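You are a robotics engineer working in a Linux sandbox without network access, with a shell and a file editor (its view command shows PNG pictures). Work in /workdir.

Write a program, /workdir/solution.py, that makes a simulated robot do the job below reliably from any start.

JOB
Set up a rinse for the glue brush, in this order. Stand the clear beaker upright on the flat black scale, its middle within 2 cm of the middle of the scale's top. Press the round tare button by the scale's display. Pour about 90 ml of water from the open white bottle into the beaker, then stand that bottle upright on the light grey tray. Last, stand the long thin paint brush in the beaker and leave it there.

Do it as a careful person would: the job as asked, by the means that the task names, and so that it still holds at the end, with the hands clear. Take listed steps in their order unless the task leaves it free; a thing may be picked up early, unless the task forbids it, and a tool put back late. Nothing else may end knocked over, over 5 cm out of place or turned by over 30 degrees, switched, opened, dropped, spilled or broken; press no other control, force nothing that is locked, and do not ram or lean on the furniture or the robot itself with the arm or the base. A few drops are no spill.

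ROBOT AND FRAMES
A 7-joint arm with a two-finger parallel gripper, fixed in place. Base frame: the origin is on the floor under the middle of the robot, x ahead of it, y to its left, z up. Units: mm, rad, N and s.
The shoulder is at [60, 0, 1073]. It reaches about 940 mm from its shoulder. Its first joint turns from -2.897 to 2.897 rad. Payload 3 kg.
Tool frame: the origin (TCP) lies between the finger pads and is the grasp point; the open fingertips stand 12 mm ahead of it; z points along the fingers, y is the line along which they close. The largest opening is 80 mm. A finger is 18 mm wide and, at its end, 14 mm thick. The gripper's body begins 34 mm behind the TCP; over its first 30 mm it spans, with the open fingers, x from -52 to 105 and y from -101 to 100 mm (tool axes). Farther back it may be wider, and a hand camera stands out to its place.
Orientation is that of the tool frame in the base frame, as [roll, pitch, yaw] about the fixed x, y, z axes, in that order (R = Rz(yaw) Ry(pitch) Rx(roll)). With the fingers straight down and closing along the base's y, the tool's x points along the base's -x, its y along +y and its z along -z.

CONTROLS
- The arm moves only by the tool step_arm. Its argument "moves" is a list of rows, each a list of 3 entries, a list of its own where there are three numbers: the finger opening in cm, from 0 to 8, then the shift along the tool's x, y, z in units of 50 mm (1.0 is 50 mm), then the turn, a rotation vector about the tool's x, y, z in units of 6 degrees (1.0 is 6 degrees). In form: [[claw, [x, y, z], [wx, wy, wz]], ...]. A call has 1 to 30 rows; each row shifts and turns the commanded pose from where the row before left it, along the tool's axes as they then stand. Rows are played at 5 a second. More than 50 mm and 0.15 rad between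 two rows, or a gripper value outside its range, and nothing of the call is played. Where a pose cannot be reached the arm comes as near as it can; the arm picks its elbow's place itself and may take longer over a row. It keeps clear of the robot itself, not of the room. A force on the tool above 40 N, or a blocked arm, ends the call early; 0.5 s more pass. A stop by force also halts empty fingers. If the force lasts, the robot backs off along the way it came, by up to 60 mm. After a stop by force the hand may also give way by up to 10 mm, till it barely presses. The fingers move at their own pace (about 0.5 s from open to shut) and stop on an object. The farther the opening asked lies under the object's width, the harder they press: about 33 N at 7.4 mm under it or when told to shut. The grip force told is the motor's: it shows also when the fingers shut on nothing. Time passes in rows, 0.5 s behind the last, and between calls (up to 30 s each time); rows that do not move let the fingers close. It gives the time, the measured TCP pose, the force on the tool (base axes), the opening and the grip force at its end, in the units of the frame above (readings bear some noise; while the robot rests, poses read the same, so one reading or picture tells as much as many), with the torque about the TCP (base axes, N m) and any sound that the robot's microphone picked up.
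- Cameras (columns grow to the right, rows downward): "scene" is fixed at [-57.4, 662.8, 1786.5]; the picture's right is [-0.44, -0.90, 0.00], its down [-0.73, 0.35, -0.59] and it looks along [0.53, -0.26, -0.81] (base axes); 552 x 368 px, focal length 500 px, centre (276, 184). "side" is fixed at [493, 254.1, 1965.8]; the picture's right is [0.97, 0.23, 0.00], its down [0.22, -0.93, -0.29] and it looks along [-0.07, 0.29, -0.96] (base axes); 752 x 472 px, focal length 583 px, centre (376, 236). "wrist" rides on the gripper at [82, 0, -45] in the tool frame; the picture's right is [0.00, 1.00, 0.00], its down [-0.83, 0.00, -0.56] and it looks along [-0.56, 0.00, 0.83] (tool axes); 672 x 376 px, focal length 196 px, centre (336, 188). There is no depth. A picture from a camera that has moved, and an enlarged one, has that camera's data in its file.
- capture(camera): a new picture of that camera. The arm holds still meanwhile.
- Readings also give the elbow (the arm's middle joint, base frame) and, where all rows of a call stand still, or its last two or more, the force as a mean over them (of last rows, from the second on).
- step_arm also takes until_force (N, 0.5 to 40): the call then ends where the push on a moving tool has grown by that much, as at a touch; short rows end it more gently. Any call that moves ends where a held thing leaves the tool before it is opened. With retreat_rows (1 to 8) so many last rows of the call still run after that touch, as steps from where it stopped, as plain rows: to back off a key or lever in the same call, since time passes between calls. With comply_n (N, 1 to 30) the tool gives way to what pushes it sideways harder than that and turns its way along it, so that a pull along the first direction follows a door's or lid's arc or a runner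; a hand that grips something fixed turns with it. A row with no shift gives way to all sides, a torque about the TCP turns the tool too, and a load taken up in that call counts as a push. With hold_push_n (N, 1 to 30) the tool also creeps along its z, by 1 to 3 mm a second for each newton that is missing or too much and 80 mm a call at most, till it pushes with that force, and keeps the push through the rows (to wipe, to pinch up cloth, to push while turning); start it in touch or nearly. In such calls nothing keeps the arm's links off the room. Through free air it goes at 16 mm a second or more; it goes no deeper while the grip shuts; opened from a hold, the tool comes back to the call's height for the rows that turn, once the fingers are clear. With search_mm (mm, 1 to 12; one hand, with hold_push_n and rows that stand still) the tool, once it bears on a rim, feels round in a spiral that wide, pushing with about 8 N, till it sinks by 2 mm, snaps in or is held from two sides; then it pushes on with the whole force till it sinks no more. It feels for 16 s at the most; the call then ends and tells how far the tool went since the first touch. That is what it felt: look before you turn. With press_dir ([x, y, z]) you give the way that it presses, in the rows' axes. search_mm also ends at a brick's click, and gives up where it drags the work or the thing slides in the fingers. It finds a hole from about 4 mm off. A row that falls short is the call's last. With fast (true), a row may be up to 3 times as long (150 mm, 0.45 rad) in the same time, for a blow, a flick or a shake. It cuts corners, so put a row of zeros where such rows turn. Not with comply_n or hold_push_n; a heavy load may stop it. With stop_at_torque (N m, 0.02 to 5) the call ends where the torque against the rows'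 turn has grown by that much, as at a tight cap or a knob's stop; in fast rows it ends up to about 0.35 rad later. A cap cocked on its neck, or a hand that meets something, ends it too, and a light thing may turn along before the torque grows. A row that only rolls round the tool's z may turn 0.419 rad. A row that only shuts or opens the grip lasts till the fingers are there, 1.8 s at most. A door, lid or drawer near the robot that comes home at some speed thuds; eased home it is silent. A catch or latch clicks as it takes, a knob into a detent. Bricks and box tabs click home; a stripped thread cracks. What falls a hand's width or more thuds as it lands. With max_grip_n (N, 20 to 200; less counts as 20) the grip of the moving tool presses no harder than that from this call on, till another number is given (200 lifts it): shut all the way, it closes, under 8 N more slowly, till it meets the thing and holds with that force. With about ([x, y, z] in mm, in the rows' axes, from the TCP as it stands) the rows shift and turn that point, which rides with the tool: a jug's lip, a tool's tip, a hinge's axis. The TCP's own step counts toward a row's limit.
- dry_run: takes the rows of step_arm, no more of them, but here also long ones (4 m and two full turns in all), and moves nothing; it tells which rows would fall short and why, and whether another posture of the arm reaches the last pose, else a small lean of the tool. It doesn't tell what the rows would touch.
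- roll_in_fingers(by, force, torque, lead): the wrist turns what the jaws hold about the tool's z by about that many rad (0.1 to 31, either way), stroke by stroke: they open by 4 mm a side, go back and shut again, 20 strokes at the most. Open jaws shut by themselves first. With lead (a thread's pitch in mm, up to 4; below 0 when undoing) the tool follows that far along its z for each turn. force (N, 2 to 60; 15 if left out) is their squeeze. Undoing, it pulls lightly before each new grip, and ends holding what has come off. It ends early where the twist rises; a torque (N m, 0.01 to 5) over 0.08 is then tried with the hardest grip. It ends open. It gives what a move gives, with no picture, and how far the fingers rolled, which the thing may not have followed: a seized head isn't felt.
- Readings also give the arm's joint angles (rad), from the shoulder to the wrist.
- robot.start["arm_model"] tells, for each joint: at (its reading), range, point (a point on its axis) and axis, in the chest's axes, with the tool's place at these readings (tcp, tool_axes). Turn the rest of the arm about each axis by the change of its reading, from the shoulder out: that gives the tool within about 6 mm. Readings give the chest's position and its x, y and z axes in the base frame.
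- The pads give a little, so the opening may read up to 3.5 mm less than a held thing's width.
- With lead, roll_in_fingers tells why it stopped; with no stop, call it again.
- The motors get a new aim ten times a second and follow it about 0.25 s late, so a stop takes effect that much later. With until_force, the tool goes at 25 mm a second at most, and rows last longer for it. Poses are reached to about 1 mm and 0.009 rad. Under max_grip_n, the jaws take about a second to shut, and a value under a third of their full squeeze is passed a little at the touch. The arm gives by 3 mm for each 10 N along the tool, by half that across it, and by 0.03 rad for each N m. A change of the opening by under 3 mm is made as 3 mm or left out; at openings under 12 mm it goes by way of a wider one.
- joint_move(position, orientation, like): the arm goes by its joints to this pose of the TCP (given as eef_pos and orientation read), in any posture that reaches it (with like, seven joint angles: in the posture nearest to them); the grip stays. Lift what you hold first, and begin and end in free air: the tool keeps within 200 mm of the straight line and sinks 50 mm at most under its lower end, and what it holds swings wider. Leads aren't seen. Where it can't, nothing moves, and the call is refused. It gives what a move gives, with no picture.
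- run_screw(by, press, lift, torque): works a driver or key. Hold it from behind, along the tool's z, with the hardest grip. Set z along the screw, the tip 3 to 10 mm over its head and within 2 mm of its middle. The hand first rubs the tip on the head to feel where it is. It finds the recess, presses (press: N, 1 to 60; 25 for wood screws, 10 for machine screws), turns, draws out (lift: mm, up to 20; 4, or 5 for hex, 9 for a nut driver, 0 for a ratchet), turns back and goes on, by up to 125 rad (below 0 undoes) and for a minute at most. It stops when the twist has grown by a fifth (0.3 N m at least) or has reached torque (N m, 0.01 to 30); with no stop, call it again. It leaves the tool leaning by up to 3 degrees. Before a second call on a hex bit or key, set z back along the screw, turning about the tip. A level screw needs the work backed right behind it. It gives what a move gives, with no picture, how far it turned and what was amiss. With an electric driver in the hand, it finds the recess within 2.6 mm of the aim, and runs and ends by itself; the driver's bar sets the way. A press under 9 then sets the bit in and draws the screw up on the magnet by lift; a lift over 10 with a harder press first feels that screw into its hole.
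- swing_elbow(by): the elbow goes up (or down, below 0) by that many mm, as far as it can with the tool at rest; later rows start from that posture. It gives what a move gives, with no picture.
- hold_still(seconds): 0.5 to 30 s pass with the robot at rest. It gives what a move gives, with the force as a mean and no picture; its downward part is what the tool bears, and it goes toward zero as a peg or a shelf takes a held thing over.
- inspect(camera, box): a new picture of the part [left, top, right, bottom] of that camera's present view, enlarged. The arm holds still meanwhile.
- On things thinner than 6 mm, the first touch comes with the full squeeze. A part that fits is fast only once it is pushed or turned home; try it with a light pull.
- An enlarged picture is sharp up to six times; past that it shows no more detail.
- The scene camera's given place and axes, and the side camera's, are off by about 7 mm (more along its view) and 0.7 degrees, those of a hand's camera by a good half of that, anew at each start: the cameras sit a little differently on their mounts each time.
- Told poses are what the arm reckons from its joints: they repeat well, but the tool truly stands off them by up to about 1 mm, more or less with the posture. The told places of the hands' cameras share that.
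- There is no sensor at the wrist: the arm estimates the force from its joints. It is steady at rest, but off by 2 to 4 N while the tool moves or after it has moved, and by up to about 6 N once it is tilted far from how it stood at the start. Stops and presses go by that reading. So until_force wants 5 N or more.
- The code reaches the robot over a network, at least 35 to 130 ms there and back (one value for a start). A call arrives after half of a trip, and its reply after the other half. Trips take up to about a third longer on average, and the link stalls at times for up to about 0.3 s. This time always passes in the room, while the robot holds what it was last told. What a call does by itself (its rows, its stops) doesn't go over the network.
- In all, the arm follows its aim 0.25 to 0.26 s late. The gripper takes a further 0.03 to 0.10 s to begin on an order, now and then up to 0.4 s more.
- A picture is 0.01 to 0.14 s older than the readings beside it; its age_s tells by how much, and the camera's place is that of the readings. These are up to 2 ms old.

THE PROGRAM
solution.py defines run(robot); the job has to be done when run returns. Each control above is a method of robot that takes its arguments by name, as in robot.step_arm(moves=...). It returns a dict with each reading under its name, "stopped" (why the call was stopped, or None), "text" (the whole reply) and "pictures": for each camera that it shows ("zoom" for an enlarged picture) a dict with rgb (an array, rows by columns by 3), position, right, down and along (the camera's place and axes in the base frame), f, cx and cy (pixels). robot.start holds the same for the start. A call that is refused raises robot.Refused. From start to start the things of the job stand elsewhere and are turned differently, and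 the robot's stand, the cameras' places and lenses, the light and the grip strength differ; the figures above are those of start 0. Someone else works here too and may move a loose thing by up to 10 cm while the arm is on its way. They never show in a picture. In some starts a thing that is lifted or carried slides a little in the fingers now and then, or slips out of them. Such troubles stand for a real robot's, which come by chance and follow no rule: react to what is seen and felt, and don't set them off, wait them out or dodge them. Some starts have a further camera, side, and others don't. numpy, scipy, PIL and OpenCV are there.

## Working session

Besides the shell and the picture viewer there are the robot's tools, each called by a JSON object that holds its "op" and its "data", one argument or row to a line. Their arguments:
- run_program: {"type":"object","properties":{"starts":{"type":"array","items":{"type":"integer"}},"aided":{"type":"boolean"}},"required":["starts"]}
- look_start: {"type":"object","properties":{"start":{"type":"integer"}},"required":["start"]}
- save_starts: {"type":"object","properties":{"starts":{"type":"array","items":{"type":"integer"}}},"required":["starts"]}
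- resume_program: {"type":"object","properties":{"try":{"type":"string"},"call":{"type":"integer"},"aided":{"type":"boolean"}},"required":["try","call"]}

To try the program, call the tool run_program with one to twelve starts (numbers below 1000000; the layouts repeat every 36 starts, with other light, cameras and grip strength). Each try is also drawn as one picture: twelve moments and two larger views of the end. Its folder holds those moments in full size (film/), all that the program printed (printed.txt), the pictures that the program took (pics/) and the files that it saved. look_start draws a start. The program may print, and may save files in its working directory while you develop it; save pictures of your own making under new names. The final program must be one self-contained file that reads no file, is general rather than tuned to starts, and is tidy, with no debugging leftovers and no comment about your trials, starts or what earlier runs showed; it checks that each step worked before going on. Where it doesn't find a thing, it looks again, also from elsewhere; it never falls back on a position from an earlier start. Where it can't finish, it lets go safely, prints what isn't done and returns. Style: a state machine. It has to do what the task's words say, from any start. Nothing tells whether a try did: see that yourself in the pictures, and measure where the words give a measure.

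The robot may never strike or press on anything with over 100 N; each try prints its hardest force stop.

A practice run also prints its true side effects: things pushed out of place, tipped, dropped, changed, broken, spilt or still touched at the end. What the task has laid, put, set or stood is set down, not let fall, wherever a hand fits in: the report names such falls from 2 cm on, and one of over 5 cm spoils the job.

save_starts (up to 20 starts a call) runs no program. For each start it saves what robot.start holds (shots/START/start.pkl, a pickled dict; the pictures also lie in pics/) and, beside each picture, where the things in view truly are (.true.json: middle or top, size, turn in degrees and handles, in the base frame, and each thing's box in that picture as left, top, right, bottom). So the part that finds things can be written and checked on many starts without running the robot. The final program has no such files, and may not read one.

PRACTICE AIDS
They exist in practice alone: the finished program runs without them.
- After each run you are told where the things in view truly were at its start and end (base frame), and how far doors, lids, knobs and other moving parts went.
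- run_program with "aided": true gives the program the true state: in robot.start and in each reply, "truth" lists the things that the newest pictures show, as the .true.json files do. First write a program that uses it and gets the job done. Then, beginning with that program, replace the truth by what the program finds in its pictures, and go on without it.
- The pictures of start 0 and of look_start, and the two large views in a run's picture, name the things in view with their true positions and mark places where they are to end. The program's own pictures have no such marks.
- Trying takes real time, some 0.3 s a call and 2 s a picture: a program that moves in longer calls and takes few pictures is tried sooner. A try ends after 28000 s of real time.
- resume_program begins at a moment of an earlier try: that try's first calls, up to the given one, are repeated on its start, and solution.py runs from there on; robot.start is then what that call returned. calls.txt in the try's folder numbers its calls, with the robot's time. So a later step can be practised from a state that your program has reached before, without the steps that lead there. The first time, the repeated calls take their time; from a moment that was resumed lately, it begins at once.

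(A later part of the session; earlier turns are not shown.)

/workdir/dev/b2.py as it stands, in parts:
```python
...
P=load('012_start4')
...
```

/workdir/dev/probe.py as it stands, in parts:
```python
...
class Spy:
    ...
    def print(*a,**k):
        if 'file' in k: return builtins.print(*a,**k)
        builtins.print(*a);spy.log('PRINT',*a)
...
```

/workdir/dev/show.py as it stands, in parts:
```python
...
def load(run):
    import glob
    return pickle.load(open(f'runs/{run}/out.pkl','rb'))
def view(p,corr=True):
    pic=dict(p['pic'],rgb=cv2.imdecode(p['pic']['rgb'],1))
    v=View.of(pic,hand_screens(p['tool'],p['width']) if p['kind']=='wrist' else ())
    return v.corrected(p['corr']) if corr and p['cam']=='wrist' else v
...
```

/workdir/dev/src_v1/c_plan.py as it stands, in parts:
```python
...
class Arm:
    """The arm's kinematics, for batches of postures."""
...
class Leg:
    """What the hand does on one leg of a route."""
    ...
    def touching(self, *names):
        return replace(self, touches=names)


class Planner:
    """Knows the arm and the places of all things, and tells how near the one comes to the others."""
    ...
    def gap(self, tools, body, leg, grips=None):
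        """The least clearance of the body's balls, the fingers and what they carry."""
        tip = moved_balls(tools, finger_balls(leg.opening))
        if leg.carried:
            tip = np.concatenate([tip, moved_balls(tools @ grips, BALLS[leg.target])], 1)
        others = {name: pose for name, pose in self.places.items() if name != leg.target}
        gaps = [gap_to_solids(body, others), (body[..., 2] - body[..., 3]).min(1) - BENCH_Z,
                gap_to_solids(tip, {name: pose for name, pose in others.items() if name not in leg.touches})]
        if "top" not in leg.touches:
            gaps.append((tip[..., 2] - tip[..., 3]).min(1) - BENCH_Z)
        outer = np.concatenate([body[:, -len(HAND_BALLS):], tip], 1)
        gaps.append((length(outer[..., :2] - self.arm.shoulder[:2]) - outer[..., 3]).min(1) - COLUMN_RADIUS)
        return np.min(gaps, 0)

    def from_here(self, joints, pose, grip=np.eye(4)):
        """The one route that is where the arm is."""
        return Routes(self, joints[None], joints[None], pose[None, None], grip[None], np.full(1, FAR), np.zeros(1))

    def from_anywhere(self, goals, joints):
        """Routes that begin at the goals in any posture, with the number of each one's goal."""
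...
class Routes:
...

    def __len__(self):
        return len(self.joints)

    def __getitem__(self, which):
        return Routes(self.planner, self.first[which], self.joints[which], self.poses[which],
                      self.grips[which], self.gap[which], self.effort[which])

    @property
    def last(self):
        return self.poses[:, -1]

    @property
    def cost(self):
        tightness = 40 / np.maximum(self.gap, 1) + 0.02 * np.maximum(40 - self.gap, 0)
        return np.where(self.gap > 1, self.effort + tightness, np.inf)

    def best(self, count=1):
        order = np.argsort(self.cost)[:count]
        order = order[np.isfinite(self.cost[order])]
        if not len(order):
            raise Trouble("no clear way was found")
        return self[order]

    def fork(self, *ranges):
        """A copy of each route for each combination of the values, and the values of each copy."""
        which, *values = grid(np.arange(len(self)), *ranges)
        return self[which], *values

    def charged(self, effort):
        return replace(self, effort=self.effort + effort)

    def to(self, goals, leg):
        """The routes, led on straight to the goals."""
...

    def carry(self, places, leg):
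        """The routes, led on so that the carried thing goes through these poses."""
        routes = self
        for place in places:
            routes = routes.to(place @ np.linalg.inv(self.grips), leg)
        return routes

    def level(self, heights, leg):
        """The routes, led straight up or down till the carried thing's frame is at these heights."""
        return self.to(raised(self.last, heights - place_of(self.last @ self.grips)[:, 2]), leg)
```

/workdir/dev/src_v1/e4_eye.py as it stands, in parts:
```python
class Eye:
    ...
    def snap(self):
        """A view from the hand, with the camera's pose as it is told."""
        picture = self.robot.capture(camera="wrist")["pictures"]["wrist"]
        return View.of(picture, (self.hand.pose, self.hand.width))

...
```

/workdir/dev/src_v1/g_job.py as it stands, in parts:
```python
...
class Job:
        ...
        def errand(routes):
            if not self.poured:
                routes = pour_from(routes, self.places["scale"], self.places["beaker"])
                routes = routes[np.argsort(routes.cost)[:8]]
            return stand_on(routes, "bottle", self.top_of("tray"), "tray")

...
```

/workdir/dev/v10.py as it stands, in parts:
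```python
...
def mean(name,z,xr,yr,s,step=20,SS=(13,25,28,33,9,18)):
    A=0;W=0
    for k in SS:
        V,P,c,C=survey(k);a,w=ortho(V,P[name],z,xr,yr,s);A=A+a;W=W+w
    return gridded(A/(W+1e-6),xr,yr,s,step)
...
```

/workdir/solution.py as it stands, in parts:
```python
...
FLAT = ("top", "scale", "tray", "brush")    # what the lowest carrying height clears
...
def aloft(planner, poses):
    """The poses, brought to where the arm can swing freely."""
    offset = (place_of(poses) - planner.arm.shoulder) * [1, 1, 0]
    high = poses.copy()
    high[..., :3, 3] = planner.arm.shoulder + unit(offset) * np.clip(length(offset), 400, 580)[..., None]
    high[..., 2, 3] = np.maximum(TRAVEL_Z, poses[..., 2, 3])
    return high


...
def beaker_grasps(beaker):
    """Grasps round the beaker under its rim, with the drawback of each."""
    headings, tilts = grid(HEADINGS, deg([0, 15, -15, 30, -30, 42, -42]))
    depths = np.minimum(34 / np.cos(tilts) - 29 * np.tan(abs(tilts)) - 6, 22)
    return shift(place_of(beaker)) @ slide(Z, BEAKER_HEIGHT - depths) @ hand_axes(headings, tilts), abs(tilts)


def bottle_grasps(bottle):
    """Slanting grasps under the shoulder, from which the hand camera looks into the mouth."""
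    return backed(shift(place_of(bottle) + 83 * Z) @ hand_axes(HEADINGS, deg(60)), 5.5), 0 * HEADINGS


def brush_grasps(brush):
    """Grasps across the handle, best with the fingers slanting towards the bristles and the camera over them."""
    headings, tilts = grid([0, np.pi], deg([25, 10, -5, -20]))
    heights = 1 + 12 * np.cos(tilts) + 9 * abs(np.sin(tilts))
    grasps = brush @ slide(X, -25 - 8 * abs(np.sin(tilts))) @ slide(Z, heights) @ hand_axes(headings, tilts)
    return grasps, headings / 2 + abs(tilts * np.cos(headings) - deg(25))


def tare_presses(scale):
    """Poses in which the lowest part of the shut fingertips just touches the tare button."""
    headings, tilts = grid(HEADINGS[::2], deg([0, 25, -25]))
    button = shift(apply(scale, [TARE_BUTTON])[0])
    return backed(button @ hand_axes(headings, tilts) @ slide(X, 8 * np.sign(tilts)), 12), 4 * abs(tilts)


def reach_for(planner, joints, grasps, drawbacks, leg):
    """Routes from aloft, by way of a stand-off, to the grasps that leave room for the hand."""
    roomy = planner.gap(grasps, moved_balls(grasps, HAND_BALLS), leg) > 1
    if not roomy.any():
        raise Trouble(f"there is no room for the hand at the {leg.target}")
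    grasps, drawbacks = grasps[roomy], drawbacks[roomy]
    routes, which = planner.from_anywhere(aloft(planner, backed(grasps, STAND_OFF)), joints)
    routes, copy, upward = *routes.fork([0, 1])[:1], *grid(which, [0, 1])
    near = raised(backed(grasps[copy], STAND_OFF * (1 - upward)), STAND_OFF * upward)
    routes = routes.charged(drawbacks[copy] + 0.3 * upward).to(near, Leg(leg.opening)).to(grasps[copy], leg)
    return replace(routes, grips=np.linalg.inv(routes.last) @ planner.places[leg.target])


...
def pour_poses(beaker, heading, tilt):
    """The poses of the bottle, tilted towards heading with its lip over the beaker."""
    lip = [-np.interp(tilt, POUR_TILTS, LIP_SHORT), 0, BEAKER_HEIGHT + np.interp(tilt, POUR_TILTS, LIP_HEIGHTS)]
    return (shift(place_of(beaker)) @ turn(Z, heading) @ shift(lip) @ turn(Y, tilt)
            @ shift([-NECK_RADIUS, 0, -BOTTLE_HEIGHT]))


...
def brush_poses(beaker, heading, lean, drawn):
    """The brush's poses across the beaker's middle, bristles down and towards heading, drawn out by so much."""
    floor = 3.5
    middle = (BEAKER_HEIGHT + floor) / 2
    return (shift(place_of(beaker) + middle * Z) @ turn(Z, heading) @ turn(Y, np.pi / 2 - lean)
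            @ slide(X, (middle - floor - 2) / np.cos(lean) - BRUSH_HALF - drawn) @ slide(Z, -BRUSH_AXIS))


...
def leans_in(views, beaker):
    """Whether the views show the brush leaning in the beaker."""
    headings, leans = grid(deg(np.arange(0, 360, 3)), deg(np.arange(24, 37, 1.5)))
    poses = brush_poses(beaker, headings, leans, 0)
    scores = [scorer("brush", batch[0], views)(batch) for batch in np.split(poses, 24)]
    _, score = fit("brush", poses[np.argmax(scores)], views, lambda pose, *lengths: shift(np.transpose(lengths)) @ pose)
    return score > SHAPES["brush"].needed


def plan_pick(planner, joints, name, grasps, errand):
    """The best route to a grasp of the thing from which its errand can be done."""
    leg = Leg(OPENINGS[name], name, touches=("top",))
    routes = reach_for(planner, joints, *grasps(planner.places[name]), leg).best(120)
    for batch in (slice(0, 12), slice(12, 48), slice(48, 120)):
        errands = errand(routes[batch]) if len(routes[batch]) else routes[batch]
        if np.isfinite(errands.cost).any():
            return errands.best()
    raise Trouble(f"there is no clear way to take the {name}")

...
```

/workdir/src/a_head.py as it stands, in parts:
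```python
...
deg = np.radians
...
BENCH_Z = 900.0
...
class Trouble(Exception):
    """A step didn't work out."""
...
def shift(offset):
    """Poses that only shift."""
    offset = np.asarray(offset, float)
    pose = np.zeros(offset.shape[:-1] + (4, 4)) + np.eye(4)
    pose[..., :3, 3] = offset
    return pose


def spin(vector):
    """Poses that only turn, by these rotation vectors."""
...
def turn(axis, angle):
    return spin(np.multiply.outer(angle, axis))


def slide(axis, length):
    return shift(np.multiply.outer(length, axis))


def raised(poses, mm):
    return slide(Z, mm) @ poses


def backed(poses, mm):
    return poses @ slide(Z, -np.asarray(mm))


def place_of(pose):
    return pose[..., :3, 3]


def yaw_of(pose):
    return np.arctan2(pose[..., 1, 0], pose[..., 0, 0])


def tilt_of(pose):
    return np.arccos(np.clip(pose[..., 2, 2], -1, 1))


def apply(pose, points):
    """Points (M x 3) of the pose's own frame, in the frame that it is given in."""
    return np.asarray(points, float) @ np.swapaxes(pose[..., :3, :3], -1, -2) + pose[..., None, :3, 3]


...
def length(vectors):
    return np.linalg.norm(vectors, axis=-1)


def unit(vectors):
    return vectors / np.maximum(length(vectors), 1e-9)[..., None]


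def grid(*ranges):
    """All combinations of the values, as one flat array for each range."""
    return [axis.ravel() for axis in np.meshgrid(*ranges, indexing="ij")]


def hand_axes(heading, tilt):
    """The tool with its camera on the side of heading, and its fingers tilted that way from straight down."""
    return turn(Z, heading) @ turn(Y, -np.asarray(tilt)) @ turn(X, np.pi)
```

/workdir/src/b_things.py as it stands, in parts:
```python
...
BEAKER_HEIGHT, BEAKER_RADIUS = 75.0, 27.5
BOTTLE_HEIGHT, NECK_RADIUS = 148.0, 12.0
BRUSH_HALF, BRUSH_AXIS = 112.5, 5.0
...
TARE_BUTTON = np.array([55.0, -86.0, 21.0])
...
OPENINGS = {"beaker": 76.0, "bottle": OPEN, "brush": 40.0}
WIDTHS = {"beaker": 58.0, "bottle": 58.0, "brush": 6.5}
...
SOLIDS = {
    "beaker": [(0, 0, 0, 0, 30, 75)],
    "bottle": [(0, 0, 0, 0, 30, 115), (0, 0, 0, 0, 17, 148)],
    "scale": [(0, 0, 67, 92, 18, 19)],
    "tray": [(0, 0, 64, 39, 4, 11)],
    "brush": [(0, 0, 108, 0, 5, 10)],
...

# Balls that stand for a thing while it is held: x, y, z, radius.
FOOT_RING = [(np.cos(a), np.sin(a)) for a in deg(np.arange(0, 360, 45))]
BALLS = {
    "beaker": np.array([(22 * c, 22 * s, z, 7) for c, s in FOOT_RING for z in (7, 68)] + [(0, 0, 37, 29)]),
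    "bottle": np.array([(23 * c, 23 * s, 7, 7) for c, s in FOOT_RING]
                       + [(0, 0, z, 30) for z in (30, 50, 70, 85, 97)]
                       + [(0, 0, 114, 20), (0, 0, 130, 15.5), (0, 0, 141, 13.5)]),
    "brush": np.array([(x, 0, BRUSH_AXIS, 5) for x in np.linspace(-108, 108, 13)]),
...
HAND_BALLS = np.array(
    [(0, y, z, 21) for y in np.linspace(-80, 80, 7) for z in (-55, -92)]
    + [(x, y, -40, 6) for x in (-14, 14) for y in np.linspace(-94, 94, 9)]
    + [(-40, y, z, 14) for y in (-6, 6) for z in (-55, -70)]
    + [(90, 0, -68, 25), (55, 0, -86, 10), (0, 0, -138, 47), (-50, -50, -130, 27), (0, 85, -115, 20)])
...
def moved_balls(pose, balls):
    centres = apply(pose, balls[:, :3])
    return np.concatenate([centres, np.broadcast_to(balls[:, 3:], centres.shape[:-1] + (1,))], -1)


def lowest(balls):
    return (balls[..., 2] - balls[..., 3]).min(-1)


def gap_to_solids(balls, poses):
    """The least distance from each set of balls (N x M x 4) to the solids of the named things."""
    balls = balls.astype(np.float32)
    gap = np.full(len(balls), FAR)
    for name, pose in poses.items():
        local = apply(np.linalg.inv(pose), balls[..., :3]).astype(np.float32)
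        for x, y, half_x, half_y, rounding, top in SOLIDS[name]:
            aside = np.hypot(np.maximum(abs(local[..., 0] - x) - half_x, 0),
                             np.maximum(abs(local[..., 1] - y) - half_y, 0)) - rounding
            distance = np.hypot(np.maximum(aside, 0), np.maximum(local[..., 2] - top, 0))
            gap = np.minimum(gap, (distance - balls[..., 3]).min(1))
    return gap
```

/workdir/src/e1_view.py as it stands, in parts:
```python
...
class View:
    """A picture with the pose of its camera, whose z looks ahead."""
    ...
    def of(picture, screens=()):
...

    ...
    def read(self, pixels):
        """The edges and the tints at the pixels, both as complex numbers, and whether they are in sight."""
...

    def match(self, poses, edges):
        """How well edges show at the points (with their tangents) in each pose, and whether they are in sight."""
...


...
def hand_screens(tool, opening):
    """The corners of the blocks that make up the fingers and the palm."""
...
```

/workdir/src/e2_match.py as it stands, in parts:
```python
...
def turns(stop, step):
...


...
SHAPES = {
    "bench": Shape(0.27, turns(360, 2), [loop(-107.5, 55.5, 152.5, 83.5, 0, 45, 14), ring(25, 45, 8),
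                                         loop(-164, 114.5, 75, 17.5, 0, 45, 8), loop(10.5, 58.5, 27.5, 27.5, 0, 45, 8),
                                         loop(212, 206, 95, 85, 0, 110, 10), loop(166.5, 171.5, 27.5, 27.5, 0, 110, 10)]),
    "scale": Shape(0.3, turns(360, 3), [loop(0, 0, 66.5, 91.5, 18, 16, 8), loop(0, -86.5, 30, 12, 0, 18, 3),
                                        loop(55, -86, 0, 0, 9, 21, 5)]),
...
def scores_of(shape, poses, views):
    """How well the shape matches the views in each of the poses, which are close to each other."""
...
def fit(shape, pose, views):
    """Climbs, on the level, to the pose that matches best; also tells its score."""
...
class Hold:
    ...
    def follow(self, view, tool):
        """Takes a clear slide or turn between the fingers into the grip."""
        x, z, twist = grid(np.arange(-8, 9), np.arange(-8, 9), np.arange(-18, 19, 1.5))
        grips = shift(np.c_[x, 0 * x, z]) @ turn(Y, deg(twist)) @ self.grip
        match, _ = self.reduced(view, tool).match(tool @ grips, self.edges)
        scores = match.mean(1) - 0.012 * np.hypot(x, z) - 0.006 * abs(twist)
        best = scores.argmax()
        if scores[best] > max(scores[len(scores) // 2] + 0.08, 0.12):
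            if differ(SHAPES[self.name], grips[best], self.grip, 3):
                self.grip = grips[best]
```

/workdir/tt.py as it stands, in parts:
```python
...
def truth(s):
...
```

```bash
cd /workdir; python - <<'E'
s=open('src/e2_match.py').read()
s=s.replace('''        scores = match.mean(1) - 0.012 * np.hypot(x, z) - 0.006 * abs(twist)
''','''        slid = place_of(inv(grips)) - place_of(inv(self.grip))
        scores = match.mean(1) - 0.012 * length(slid * [1, 1, 5 if self.name == "brush" else 1]) - 0.006 * abs(twist)
''')
open('src/e2_match.py','w').write(s)

s=open('src/b_things.py').read()
s=s.replace('''# Balls that stand for''','''FLAT = ("scale", "tray", "brush")

# Balls that stand for''')
open('src/b_things.py','w').write(s)

s=open('src/c_plan.py').read()
a=s.index("        gaps = [gap_to_solids(body, others)");b=s.index("        outer = np.concatenate")
s=s[:a]+'''        near = {name: gap_to_solids(tip, {name: pose}) for name, pose in others.items()}
        near["top"] = lowest(tip) - BENCH_Z
        gaps = [gap_to_solids(body, others), lowest(body) - BENCH_Z]
        for name in near.keys() - set(leg.touches):
            gaps.append(near[name] + 25 * (near[name] > 7) * (name in ("top", *FLAT)))
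'''+s[b:]
s=s.replace('''"""The least clearance of the body's balls, the fingers and what they carry."""''','''"""The least clearance of the body's balls, the fingers and what they carry; flat things need less of it."""''')
s=s.replace('''    @property
    def cost(self):''','''    @property
    def places(self):
        """The carried thing's poses at the waypoints."""
        return self.poses @ self.grips[:, None]

    @property
    def cost(self):''')
a=s.index("    def level(self, heights, leg):")
s=s[:a]+'''    def lift(self, heights, leg):
        """The routes, led straight up till all of the carried thing is at these heights or higher."""
        foot = lowest(moved_balls(self.places[:, -1], BALLS[leg.target]))
        return self.to(raised(self.last, np.maximum(heights - foot, 0)), leg.touching("top", *SOLIDS))
'''
s=s.replace('''    def carry(self, places, leg):
        """The routes, led on so that the carried thing goes through these poses."""
        routes = self
        for place in places:
''','''    def carry(self, places, leg):
        """The routes, led on so that the carried thing goes through these poses."""
        routes = self
        for place in places:
''')
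s=s.replace("grip=np.eye(4)):","grip):")
open('src/c_plan.py','w').write(s)

s=open('src/e4_eye.py').read()
s=s.replace("return View.of(picture, (self.hand.pose, self.hand.width))","return View.of(picture, hand_screens(self.hand.pose, self.hand.width))")
open('src/e4_eye.py','w').write('\n'+s)
E
sed -i 's/np\.linalg\.inv(/inv(/g' src/*.py
cat > src/f_ways.py <<'E'


# ---------------------------------------------------------- ways to do each step

TRAVEL_Z = 1210.0
STAND_OFF = 110.0
HEADINGS = turns(360, 10)
CARRY_HEIGHTS = BENCH_Z + np.array([32.0, 70.0, 105.0, 170.0])

POUR_TILTS = deg([0, 25, 50, 65, 80, 106])
LIP_HEIGHTS = [88, 88, 58, 32, 20, 22]      # over the beaker's rim, at these tilts
LIP_SHORT = [80, 45, 12, 7, 6, 4]           # of the beaker's middle; the stream arcs forward
BRUSH_LEANS = deg([18, 28])                 # going in, and as it is let go


def aloft(planner, poses):
    """The poses, brought to where the arm can swing freely."""
    offset = (place_of(poses) - planner.arm.shoulder) * [1, 1, 0]
    high = poses.copy()
    high[..., :3, 3] = planner.arm.shoulder + unit(offset) * np.clip(length(offset), 400, 580)[..., None]
    high[..., 2, 3] = np.maximum(TRAVEL_Z, poses[..., 2, 3])
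    return high


def carrying(name):
    return Leg(WIDTHS[name], name, carried=True)


def facing(place, tool):
    """The pose of a round thing, turned about its axis so that its x lies on the hand camera's side."""
    across = (inv(place) @ tool)[..., :2, 1]
    return place @ turn(Z, np.arctan2(across[..., 0], -across[..., 1]))


def beaker_grasps(beaker):
    """Grasps round the beaker under its rim, with the drawback of each."""
    if tilt_of(beaker) < 1:
        headings, tilts = grid(HEADINGS, deg([0, 15, -15, 30, -30, 42, -42]))
    else:
        headings, tilts = grid([0.0], deg([-24, -30, -36, -42]))
    depths = np.minimum(34 / np.cos(tilts) - 29 * np.tan(abs(tilts)) - 6, 22)
    return beaker @ slide(Z, BEAKER_HEIGHT - depths) @ hand_axes(headings, tilts), abs(tilts)


def bottle_grasps(bottle):
    """Slanting grasps under the shoulder, from which the hand camera looks into the mouth."""
    return backed(bottle @ slide(Z, 83) @ hand_axes(HEADINGS, deg(60)), 3.5), 0 * HEADINGS


def brush_grasps(brush):
    """Grasps across the handle, best with the fingers slanting towards the bristles and the camera over them."""
    headings, tilts = grid([0, np.pi], deg([25, 10, -5, -20]))
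    heights = 1 + 12 * np.cos(tilts) + 9 * abs(np.sin(tilts))
    grasps = brush @ slide(X, -14) @ slide(Z, heights) @ hand_axes(headings, tilts)
    return grasps, headings / 2 + abs(tilts * np.cos(headings) - deg(25))


def tare_presses(scale):
    """Poses in which the lowest part of the shut fingertips just touches the tare button."""
    headings, tilts = grid(HEADINGS[::2], deg([0, 25, -25]))
    button = shift(apply(scale, [TARE_BUTTON])[0])
    return backed(button @ hand_axes(headings, tilts) @ slide(X, 8 * np.sign(tilts)), 12), 4 * abs(tilts)


def reach_for(planner, joints, grasps, drawbacks, leg):
    """Routes from aloft, by way of a stand-off behind or above, to the grasps that leave room for the hand."""
    roomy = planner.gap(grasps, moved_balls(grasps, HAND_BALLS), leg) > 1
    if not roomy.any():
        raise Trouble(f"there is no room for the hand at the {leg.target}")
    grasps, drawbacks = grasps[roomy], drawbacks[roomy]
    routes, which = planner.from_anywhere(aloft(planner, backed(grasps, STAND_OFF)), joints)
    routes, above = routes.fork([0, 1])
    which = np.repeat(which, 2)
    near = raised(backed(grasps[which], STAND_OFF * (1 - above)), STAND_OFF * above)
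    routes = routes.charged(drawbacks[which] + 0.3 * above).to(near, Leg(leg.opening)).to(grasps[which], leg)
    place = planner.places[leg.target]
    if leg.target in ("beaker", "bottle"):
        place = facing(place, routes.last)
    return replace(routes, grips=inv(routes.last) @ place)


def take_off(routes, heights, leg):
    """The routes, led up to these heights, where the carried thing is then turned right side up."""
    routes = routes.charged((heights - CARRY_HEIGHTS[0]) / 25).lift(heights, leg)
    place, pivot = routes.places[:, -1], shift(place_of(routes.last))
    upright = pivot @ spin(unit(np.cross(place[:, :3, 2], Z)) * tilt_of(place)[:, None]) @ inv(pivot) @ place
    return routes.carry([raised(upright, heights - upright[:, 2, 3])], leg)


def set_on(routes, name, place):
    """Routes that carry the thing, as low as they can, to the place, set it down there and draw back."""
    leg = carrying(name)
    routes, headings, heights = routes.fork([0.0] if name == "brush" else HEADINGS[::2], CARRY_HEIGHTS)
    places = place @ turn(Z, headings)
    routes = take_off(routes, heights, leg).carry([raised(places, heights - place[2, 3])], leg)
    routes = routes.carry([places], leg.touching("top", *FLAT))
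    return routes.to(backed(routes.last, STAND_OFF), Leg(OPENINGS[name], name, touches=("top", *FLAT)))


def pour_poses(beaker, heading, tilt):
    """The poses of the bottle, tilted towards heading with its lip over the beaker."""
    lip = [-np.interp(tilt, POUR_TILTS, LIP_SHORT), 0, BEAKER_HEIGHT + np.interp(tilt, POUR_TILTS, LIP_HEIGHTS)]
    return (shift(place_of(beaker)) @ turn(Z, heading) @ shift(lip) @ turn(Y, tilt)
            @ shift([-NECK_RADIUS, 0, -BOTTLE_HEIGHT]))


def pour_from(routes, scale, beaker):
    """Routes that carry the bottle to the beaker and can tilt it there, best with the display in the camera's view."""
    leg = carrying("bottle")
    routes, headings, heights = routes.fork(HEADINGS, CARRY_HEIGHTS[:3])
    poses = [pour_poses(beaker, headings, tilt) for tilt in POUR_TILTS]
    routes = routes.charged(np.interp(np.sin(headings - yaw_of(scale)), [0.1, 0.5, 1], [4, 0.3, 0]))
    routes = take_off(routes, heights, leg).carry([raised(poses[0], heights - CARRY_HEIGHTS[0]), poses[0]], leg)
    tilted = routes.carry(poses[1:], leg.touching("beaker"))
    return replace(routes, gap=tilted.gap, effort=tilted.effort)


def brush_poses(beaker, heading, lean, drawn):
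    """The brush's poses across the beaker's middle, bristles down and towards heading, drawn out by so much."""
    floor = 3.5
    middle = (BEAKER_HEIGHT + floor) / 2
    return (shift(place_of(beaker) + middle * Z) @ turn(Z, heading) @ turn(Y, np.pi / 2 - lean)
            @ slide(X, (middle - floor - 2) / np.cos(lean) - BRUSH_HALF - drawn) @ slide(Z, -BRUSH_AXIS))


def lean_in(routes, beaker):
    """Routes that bring the brush level over the beaker, turn it down, dip it in, lean it and draw back."""
    leg = carrying("brush")
    routes, headings, heights = routes.fork(HEADINGS, CARRY_HEIGHTS[[1, 3]])
    over = shift(place_of(beaker)) @ turn(Z, headings) @ shift([-50, 0, BEAKER_HEIGHT + 65])
    routes = take_off(routes, heights, leg).carry([over, brush_poses(beaker, headings, BRUSH_LEANS[0], 115)], leg)
    inside = [brush_poses(beaker, headings, lean, 0) for lean in BRUSH_LEANS]
    routes = routes.carry(inside, leg.touching("top", "beaker", "scale"))
    return routes.to(backed(routes.last, STAND_OFF), Leg(OPENINGS["brush"], "brush", touches=("beaker",)))


def leans_in(views, beaker):
    """Whether the views show the brush leaning in the beaker."""
    shape = SHAPES["brush"]
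    poses = brush_poses(beaker, *grid(turns(360, 3), deg(np.arange(24, 39, 1.5))), 0)
    scores = np.concatenate([scores_of(shape, batch, views) for batch in np.split(poses, 24)])
    return max(fit(shape, pose, views)[1] for pose in poses[np.argsort(-scores)[:5]]) > shape.needed


def plan_pick(planner, joints, name, grasps, errand):
    """The best route to a grasp of the thing from which its errand can be done."""
    leg = Leg(OPENINGS[name], name, touches=("top",))
    routes = reach_for(planner, joints, *grasps(planner.places[name]), leg).best(120)
    for start, stop in ((0, 24), (24, 60), (60, 120)):
        if start < len(routes) and np.isfinite((errands := errand(routes[start:stop])).cost).any():
            return errands.best()
    raise Trouble(f"there is no clear way to take the {name}")
E
cat > dev/t4.py <<'E'
import sys,time;sys.path.insert(0,'dev');sys.path.insert(0,'.')
exec(''.join(open('src/'+f).read() for f in ['a_head.py','b_things.py','c_plan.py','e1_view.py','e2_match.py','f_ways.py']))
from tt import truth,start
import pickle,os
np.set_printoptions(precision=1,suppress=True,linewidth=200)
NM={'beaker':'beaker','scale':'bench scale','bottle':'rinse water bottle','tray':'parts tray','brush':'small paint brush'}
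BENCH=pickle.load(open('dev/bench.pkl','rb'))
def places(s):
    s%=36;T=truth(s);P={k:shift([*T[n]['centre'][:2],900])@turn(Z,deg(T[n]['yaw'])) for k,n in NM.items()}
    P['bench']=np.array(BENCH[s]);return P
if __name__=='__main__':
  for s in map(int,sys.argv[1:]) if len(sys.argv)>1 else range(36):
    st=start(s);P=places(s);pl=Planner(Arm(st),P);q=np.array(st['joint angles']);out=[]
    spot=raised(P['scale'],18);tray=raised(P['tray'],7)
    def bot(r):
        r=pour_from(r,P['scale'],P['beaker'])
        return set_on(r[np.argsort(r.cost)[:8]],'bottle',tray)
    for name,gs,on,dest in [('beaker',beaker_grasps,lambda r:set_on(r,'beaker',spot),spot),('bottle',bottle_grasps,bot,tray),('brush',brush_grasps,lambda r:lean_in(r,P['beaker']),None)]:
        t=time.time()
        try:
            r=plan_pick(pl,q,name,gs,on);W=r.places[0]
            x=f" z2 {W[8,2,3]-900:.0f} disp {np.degrees(np.arccos(np.sin(yaw_of(W[6])-yaw_of(P['scale'])))):.0f}" if name=='bottle' else ''
            out.append(f"{name[:3]} c{r.cost[0]:.1f} g{r.gap[0]:.0f} z{W[4,2,3]-900:.0f}{x} {time.time()-t:.0f}s");q=r.first[0]
        except Trouble as e: out.append(f'{name} FAIL {e}')
        if dest is not None: P[name]=dest
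    print(s,' | '.join(out),flush=True)
E
export OMP_NUM_THREADS=1 OPENBLAS_NUM_THREADS=1; (timeout 570 python dev/t4.py $(seq 0 17) > dev/p0.txt 2>&1 &) ; timeout 570 python dev/t4.py $(seq 18 35) > dev/p1.txt 2>&1; sleep 3; cat dev/p0.txt dev/p1.txt
```

```text
0 bea c8.1 g10 z70 4s | bot c7.1 g17 z32 z2 32 disp 78 6s | bru c5.0 g33 z70 5s
1 bea c2.9 g36 z32 4s | bot c6.2 g11 z32 z2 32 disp 12 7s | bru c11.9 g10 z170 3s
2 bea c1.9 g38 z32 5s | bot c7.4 g13 z32 z2 70 disp 47 6s | bru c4.5 g33 z70 5s
3 bea c4.8 g21 z70 5s | bot c5.1 g14 z32 z2 32 disp 7 7s | bru c11.8 g10 z170 4s
4 bea c1.8 g38 z32 7s | bot c4.5 g17 z32 z2 32 disp 58 6s | bru c8.1 g33 z170 3s
5 bea c5.6 g12 z32 6s | bot c4.5 g17 z32 z2 32 disp 51 9s | bru c11.5 g11 z170 5s
6 bea c6.6 g18 z105 6s | bot c7.8 g15 z32 z2 105 disp 10 7s | bru c5.0 g33 z70 5s
7 bea c1.8 g38 z32 9s | bot c4.2 g17 z32 z2 32 disp 15 9s | bru c14.6 g6 z170 3s
8 bea c2.8 g31 z32 6s | bot c7.3 g17 z32 z2 32 disp 76 11s | bru c11.5 g11 z170 7s
9 bea c2.1 g38 z32 8s | bot c10.7 g15 z32 z2 105 disp 73 16s | bru c15.7 g8 z170 3s
10 bea c1.8 g38 z32 7s | bot c4.5 g17 z32 z2 32 disp 1 7s | bru c10.6 g14 z170 3s
11 bea c1.9 g38 z32 9s | bot c4.8 g17 z32 z2 32 disp 53 11s | bru c13.2 g12 z170 4s
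12 bea c1.9 g38 z32 8s | bot c7.5 g8 z32 z2 32 disp 34 7s | bru c12.1 g10 z170 3s
13 bea c5.5 g18 z70 7s | bot c8.1 g7 z32 z2 32 disp 2 8s | bru c10.6 g13 z170 5s
14 bea c6.9 g17 z70 6s | bot c17.0 g4 z32 z2 70 disp 111 11s | bru c13.2 g10 z170 4s
15 bea c1.9 g38 z32 7s | bot c4.2 g17 z32 z2 32 disp 19 8s | bru c9.9 g33 z170 4s
16 bea c2.0 g38 z32 6s | bot c7.3 g8 z32 z2 32 disp 14 9s | bru c4.1 g33 z70 6s
17 bea c5.3 g21 z70 5s | bot c5.4 g17 z32 z2 32 disp 65 7s | bru c12.1 g10 z170 4s
18 bea c3.3 g19 z32 9s | bot c4.6 g17 z32 z2 32 disp 53 10s | bru c5.7 g18 z70 6s
19 bea c4.2 g28 z70 6s | bot c5.2 g17 z32 z2 32 disp 58 8s | bru c4.7 g29 z70 6s
20 bea c2.2 g38 z32 9s | bot c8.1 g8 z32 z2 32 disp 63 8s | bru c10.2 g33 z170 5s
21 bea c1.9 g38 z32 7s | bot c4.9 g17 z32 z2 32 disp 55 7s | brush FAIL there is no room for the hand at the brush
22 bea c2.3 g38 z32 7s | bot c8.0 g14 z32 z2 105 disp 34 8s | bru c11.9 g10 z170 5s
23 bea c3.3 g21 z32 9s | bot c8.2 g17 z32 z2 105 disp 50 7s | bru c4.6 g33 z70 4s
24 bea c2.2 g38 z32 6s | bot c4.7 g17 z32 z2 32 disp 59 10s | bru c11.0 g27 z170 6s
25 bea c1.8 g38 z32 11s | bot c5.3 g15 z32 z2 32 disp 11 8s | bru c5.8 g24 z70 5s
26 bea c1.6 g38 z32 7s | bot c7.8 g16 z32 z2 105 disp 50 9s | bru c4.3 g33 z70 4s
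27 bea c9.0 g22 z170 4s | bot c9.1 g11 z32 z2 105 disp 48 5s | bru c18.8 g4 z170 3s
28 bea c10.9 g7 z105 3s | bot c4.5 g17 z32 z2 32 disp 54 7s | bru c6.5 g15 z70 4s
29 bea c2.5 g37 z32 5s | bot c8.8 g12 z32 z2 105 disp 16 9s | bru c7.2 g11 z70 7s
30 bea c4.8 g14 z32 5s | bot c10.0 g12 z32 z2 32 disp 132 6s | bru c5.8 g20 z70 8s
31 bea c1.8 g38 z32 11s | bot c4.6 g17 z32 z2 32 disp 54 11s | bru c10.5 g21 z170 6s
32 bea c3.4 g20 z32 8s | bot c32.4 g2 z32 z2 70 disp 93 6s | bru c10.4 g10 z70 11s
33 bea c4.8 g22 z70 7s | bot c4.8 g17 z32 z2 32 disp 46 9s | bru c5.4 g33 z70 4s
34 bea c2.3 g38 z32 8s | bot c5.1 g17 z32 z2 32 disp 62 11s | bru c10.7 g12 z170 3s
35 bea c3.9 g15 z32 5s | bot c4.6 g17 z32 z2 32 disp 27 7s | bru c5.2 g23 z70 4s
```

```bash
cd /workdir; ls; ls src dev; wc -l src/*; cat src/a_head.py src/b_things.py
```

```text
dev
pics
runs
shots
solution.py
src
start0
tt.py
dev:
arm.py
b1.py
b2.py
b3.py
b4.py
b5.py
b6.py
base.py
bench.pkl
cal1.py
e1.py
e2.py
e3.py
e4.py
e5.py
e6.py
h1.py
h2.py
mk.sh
mk4.py
mont.py
o1.py
o2.py
o3.py
out.png
p0.txt
p1.txt
probe.py
sh2.py
show.py
src_v1
t1.py
t10.py
t2.py
t3.py
t4.py
t5.py
t6.py
t7.py
t8.py
t9.py
v1.py
v10.py
v11.py
v12.py
v13.py
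v2.py
v3.py
v8.py
v9.py
vv.py

src:
a_head.py
b_things.py
c_plan.py
d_hand.py
e1_view.py
e2_match.py
e3_display.py
e4_eye.py
f_ways.py
g_job.py
  118 src/a_head.py
   80 src/b_things.py
  203 src/c_plan.py
   70 src/d_hand.py
  147 src/e1_view.py
  229 src/e2_match.py
   45 src/e3_display.py
   43 src/e4_eye.py
  152 src/f_ways.py
  394 src/g_job.py
 1481 total
"""Set up a rinse for the glue brush.

A state machine stands the beaker on the scale, tares it, pours 90 ml from the
bottle by the scale's display, stands the bottle on the tray and leans the brush
in the beaker.  Things are found by matching their outlines in the hand camera's
pictures; every motion is first played through on a model of the arm and bench.

Units are mm, rad, N and g.  Poses are 4 x 4 matrices in the base frame, often in
batches.  A thing's frame lies in the middle of its foot, with z up.
"""
from collections import Counter, defaultdict
from dataclasses import dataclass, replace
from functools import cached_property
from itertools import combinations

import cv2
import numpy as np
from numpy.linalg import inv
from scipy import fft
from scipy.optimize import least_squares
from scipy.spatial.distance import cdist
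from scipy.spatial.transform import Rotation

deg = np.radians
X, Y, Z = np.eye(3)

BENCH_Z = 900.0
WANTED_GRAMS = 90.0
OPEN, SHUT = 80.0, 0.0
FAR = 500.0


class Trouble(Exception):
    """A step didn't work out."""


# ------------------------------------------------------------------ geometry

def shift(offset):
    """Poses that only shift."""
    offset = np.asarray(offset, float)
    pose = np.zeros(offset.shape[:-1] + (4, 4)) + np.eye(4)
    pose[..., :3, 3] = offset
    return pose


def spin(vector):
    """Poses that only turn, by these rotation vectors."""
    vector = np.asarray(vector, float)
    pose = shift(np.zeros(vector.shape))
    matrices = Rotation.from_rotvec(vector.reshape(-1, 3)).as_matrix()
    pose[..., :3, :3] = matrices.reshape(vector.shape + (3,))
    return pose


def turn(axis, angle):
    return spin(np.multiply.outer(angle, axis))


def slide(axis, length):
    return shift(np.multiply.outer(length, axis))


def raised(poses, mm):
    return slide(Z, mm) @ poses


def backed(poses, mm):
    return poses @ slide(Z, -np.asarray(mm))


def place_of(pose):
    return pose[..., :3, 3]


def yaw_of(pose):
    return np.arctan2(pose[..., 1, 0], pose[..., 0, 0])


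def tilt_of(pose):
    return np.arccos(np.clip(pose[..., 2, 2], -1, 1))


def apply(pose, points):
    """Points (M x 3) of the pose's own frame, in the frame that it is given in."""
    return np.asarray(points, float) @ np.swapaxes(pose[..., :3, :3], -1, -2) + pose[..., None, :3, 3]


def rotation_between(start, end):
    """The rotation vector, in start's axes, that leads to end."""
    relative = np.swapaxes(start[..., :3, :3], -1, -2) @ end[..., :3, :3]
    return Rotation.from_matrix(relative.reshape(-1, 3, 3)).as_rotvec().reshape(relative.shape[:-1])


def between(start, end, mm, rad):
    """Poses on the straight way from start to end, in steps no longer than given."""
    way, vector = place_of(end) - place_of(start), rotation_between(start, end)
    count = int(np.ceil(max(1.0, length(way).max() / mm, length(vector).max() / rad)))
    return [shift(way * k / count) @ start @ spin(vector * k / count) for k in range(1, count + 1)]


def length(vectors):
    return np.linalg.norm(vectors, axis=-1)


def unit(vectors):
    return vectors / np.maximum(length(vectors), 1e-9)[..., None]


def grid(*ranges):
    """All combinations of the values, as one flat array for each range."""
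    return [axis.ravel() for axis in np.meshgrid(*ranges, indexing="ij")]


def hand_axes(heading, tilt):
    """The tool with its camera on the side of heading, and its fingers tilted that way from straight down."""
    return turn(Z, heading) @ turn(Y, -np.asarray(tilt)) @ turn(X, np.pi)


# ------------------------------------------------------- what the things are like

BEAKER_HEIGHT, BEAKER_RADIUS = 75.0, 27.5
BOTTLE_HEIGHT, NECK_RADIUS = 148.0, 12.0
BRUSH_HALF, BRUSH_AXIS = 112.5, 5.0
SCALE_TOP, TRAY_FLOOR = 18.0, 7.0
COLUMN_RADIUS = 130.0
BENCH_FRONT, BENCH_END = -297.0, 664.0    # its edges, along its own y and x
TARE_BUTTON = np.array([55.0, -86.0, 21.0])
DISPLAY_MIDDLE, DISPLAY_HALF = np.array([0.0, -86.0, 18.3]), np.array([30.0, 12.0])

# The opening that takes a thing, and its width between the fingers.
OPENINGS = {"beaker": 76.0, "bottle": OPEN, "brush": 40.0}
WIDTHS = {"beaker": 58.0, "bottle": 58.0, "brush": 6.5}

# The beaker on its side, seen from the spot under its middle.
ON_ITS_SIDE = shift([-BEAKER_HEIGHT / 2, 0, BEAKER_RADIUS]) @ turn(Y, deg(88))

# Upright prisms to keep clear of: x, y, half length, half width, rounding, top.
# The bench's frame lies under the stop button of its control panel.
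SOLIDS = {
    "beaker": [(0, 0, 0, 0, 30, 75)],
    "bottle": [(0, 0, 0, 0, 30, 115), (0, 0, 0, 0, 17, 148)],
    "scale": [(0, 0, 67, 92, 18, 19)],
    "tray": [(0, 0, 64, 39, 4, 11)],
    "brush": [(0, 0, 108, 0, 5, 10)],
    "bench": [(-107, 55, 154, 85, 0, 46), (-109, 60, 120, 0, 18, 63), (-155, 5, 76, 0, 12, 54),
              (0, 0, 0, 0, 19, 71), (212, 206, 96, 86, 0, 111), (212, 172, 45, 0, 18, 128),
              (212, 118, 80, 6, 0, 58), (211, 100, 31, 12, 8, 49),
              (-40, 265, 140, 55, 0, 115), (546, -218, 0, 0, 17, 17),
              (150, 600, 600, 260, 0, 260), (-700, 350, 410, 330, 0, 330)],
}

FLAT = ("scale", "tray", "brush")

# Balls that stand for a thing while it is held: x, y, z, radius.
FOOT_RING = [(np.cos(a), np.sin(a)) for a in deg(np.arange(0, 360, 45))]
BALLS = {
    "beaker": np.array([(22 * c, 22 * s, z, 7) for c, s in FOOT_RING for z in (7, 68)] + [(0, 0, 37, 29)]),
    "bottle": np.array([(23 * c, 23 * s, 7, 7) for c, s in FOOT_RING]
                       + [(0, 0, z, 30) for z in (30, 50, 70, 85, 97)]
                       + [(0, 0, 114, 20), (0, 0, 130, 15.5), (0, 0, 141, 13.5)]),
    "brush": np.array([(x, 0, BRUSH_AXIS, 5) for x in np.linspace(-108, 108, 13)]),
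}

HAND_BALLS = np.array(
    [(0, y, z, 21) for y in np.linspace(-80, 80, 7) for z in (-55, -92)]
    + [(x, y, -40, 6) for x in (-14, 14) for y in np.linspace(-94, 94, 9)]
    + [(-40, y, z, 14) for y in (-6, 6) for z in (-55, -70)]
    + [(90, 0, -68, 25), (55, 0, -86, 10), (0, 0, -138, 47), (-50, -50, -130, 27), (0, 85, -115, 20)])


def finger_balls(opening):
    return np.array([(x, side * (opening / 2 + y), z, radius) for side in (-1, 1)
                     for x, y, z, radius in ((-3, 7, 5, 7.5), (3, 7, 5, 7.5), (0, 9, -8, 9), (0, 17, -24, 11))])


def moved_balls(pose, balls):
    centres = apply(pose, balls[:, :3])
    return np.concatenate([centres, np.broadcast_to(balls[:, 3:], centres.shape[:-1] + (1,))], -1)


def lowest(balls):
    return (balls[..., 2] - balls[..., 3]).min(-1)


def gap_to_solids(balls, poses):
    """The least distance from each set of balls (N x M x 4) to the solids of the named things."""
    balls = balls.astype(np.float32)
    gap = np.full(len(balls), FAR)
    for name, pose in poses.items():
        local = apply(inv(pose), balls[..., :3]).astype(np.float32)
        for x, y, half_x, half_y, rounding, top in SOLIDS[name]:
            aside = np.hypot(np.maximum(abs(local[..., 0] - x) - half_x, 0),
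                             np.maximum(abs(local[..., 1] - y) - half_y, 0)) - rounding
            distance = np.hypot(np.maximum(aside, 0), np.maximum(local[..., 2] - top, 0))
            gap = np.minimum(gap, (distance - balls[..., 3]).min(1))
    return gap
```

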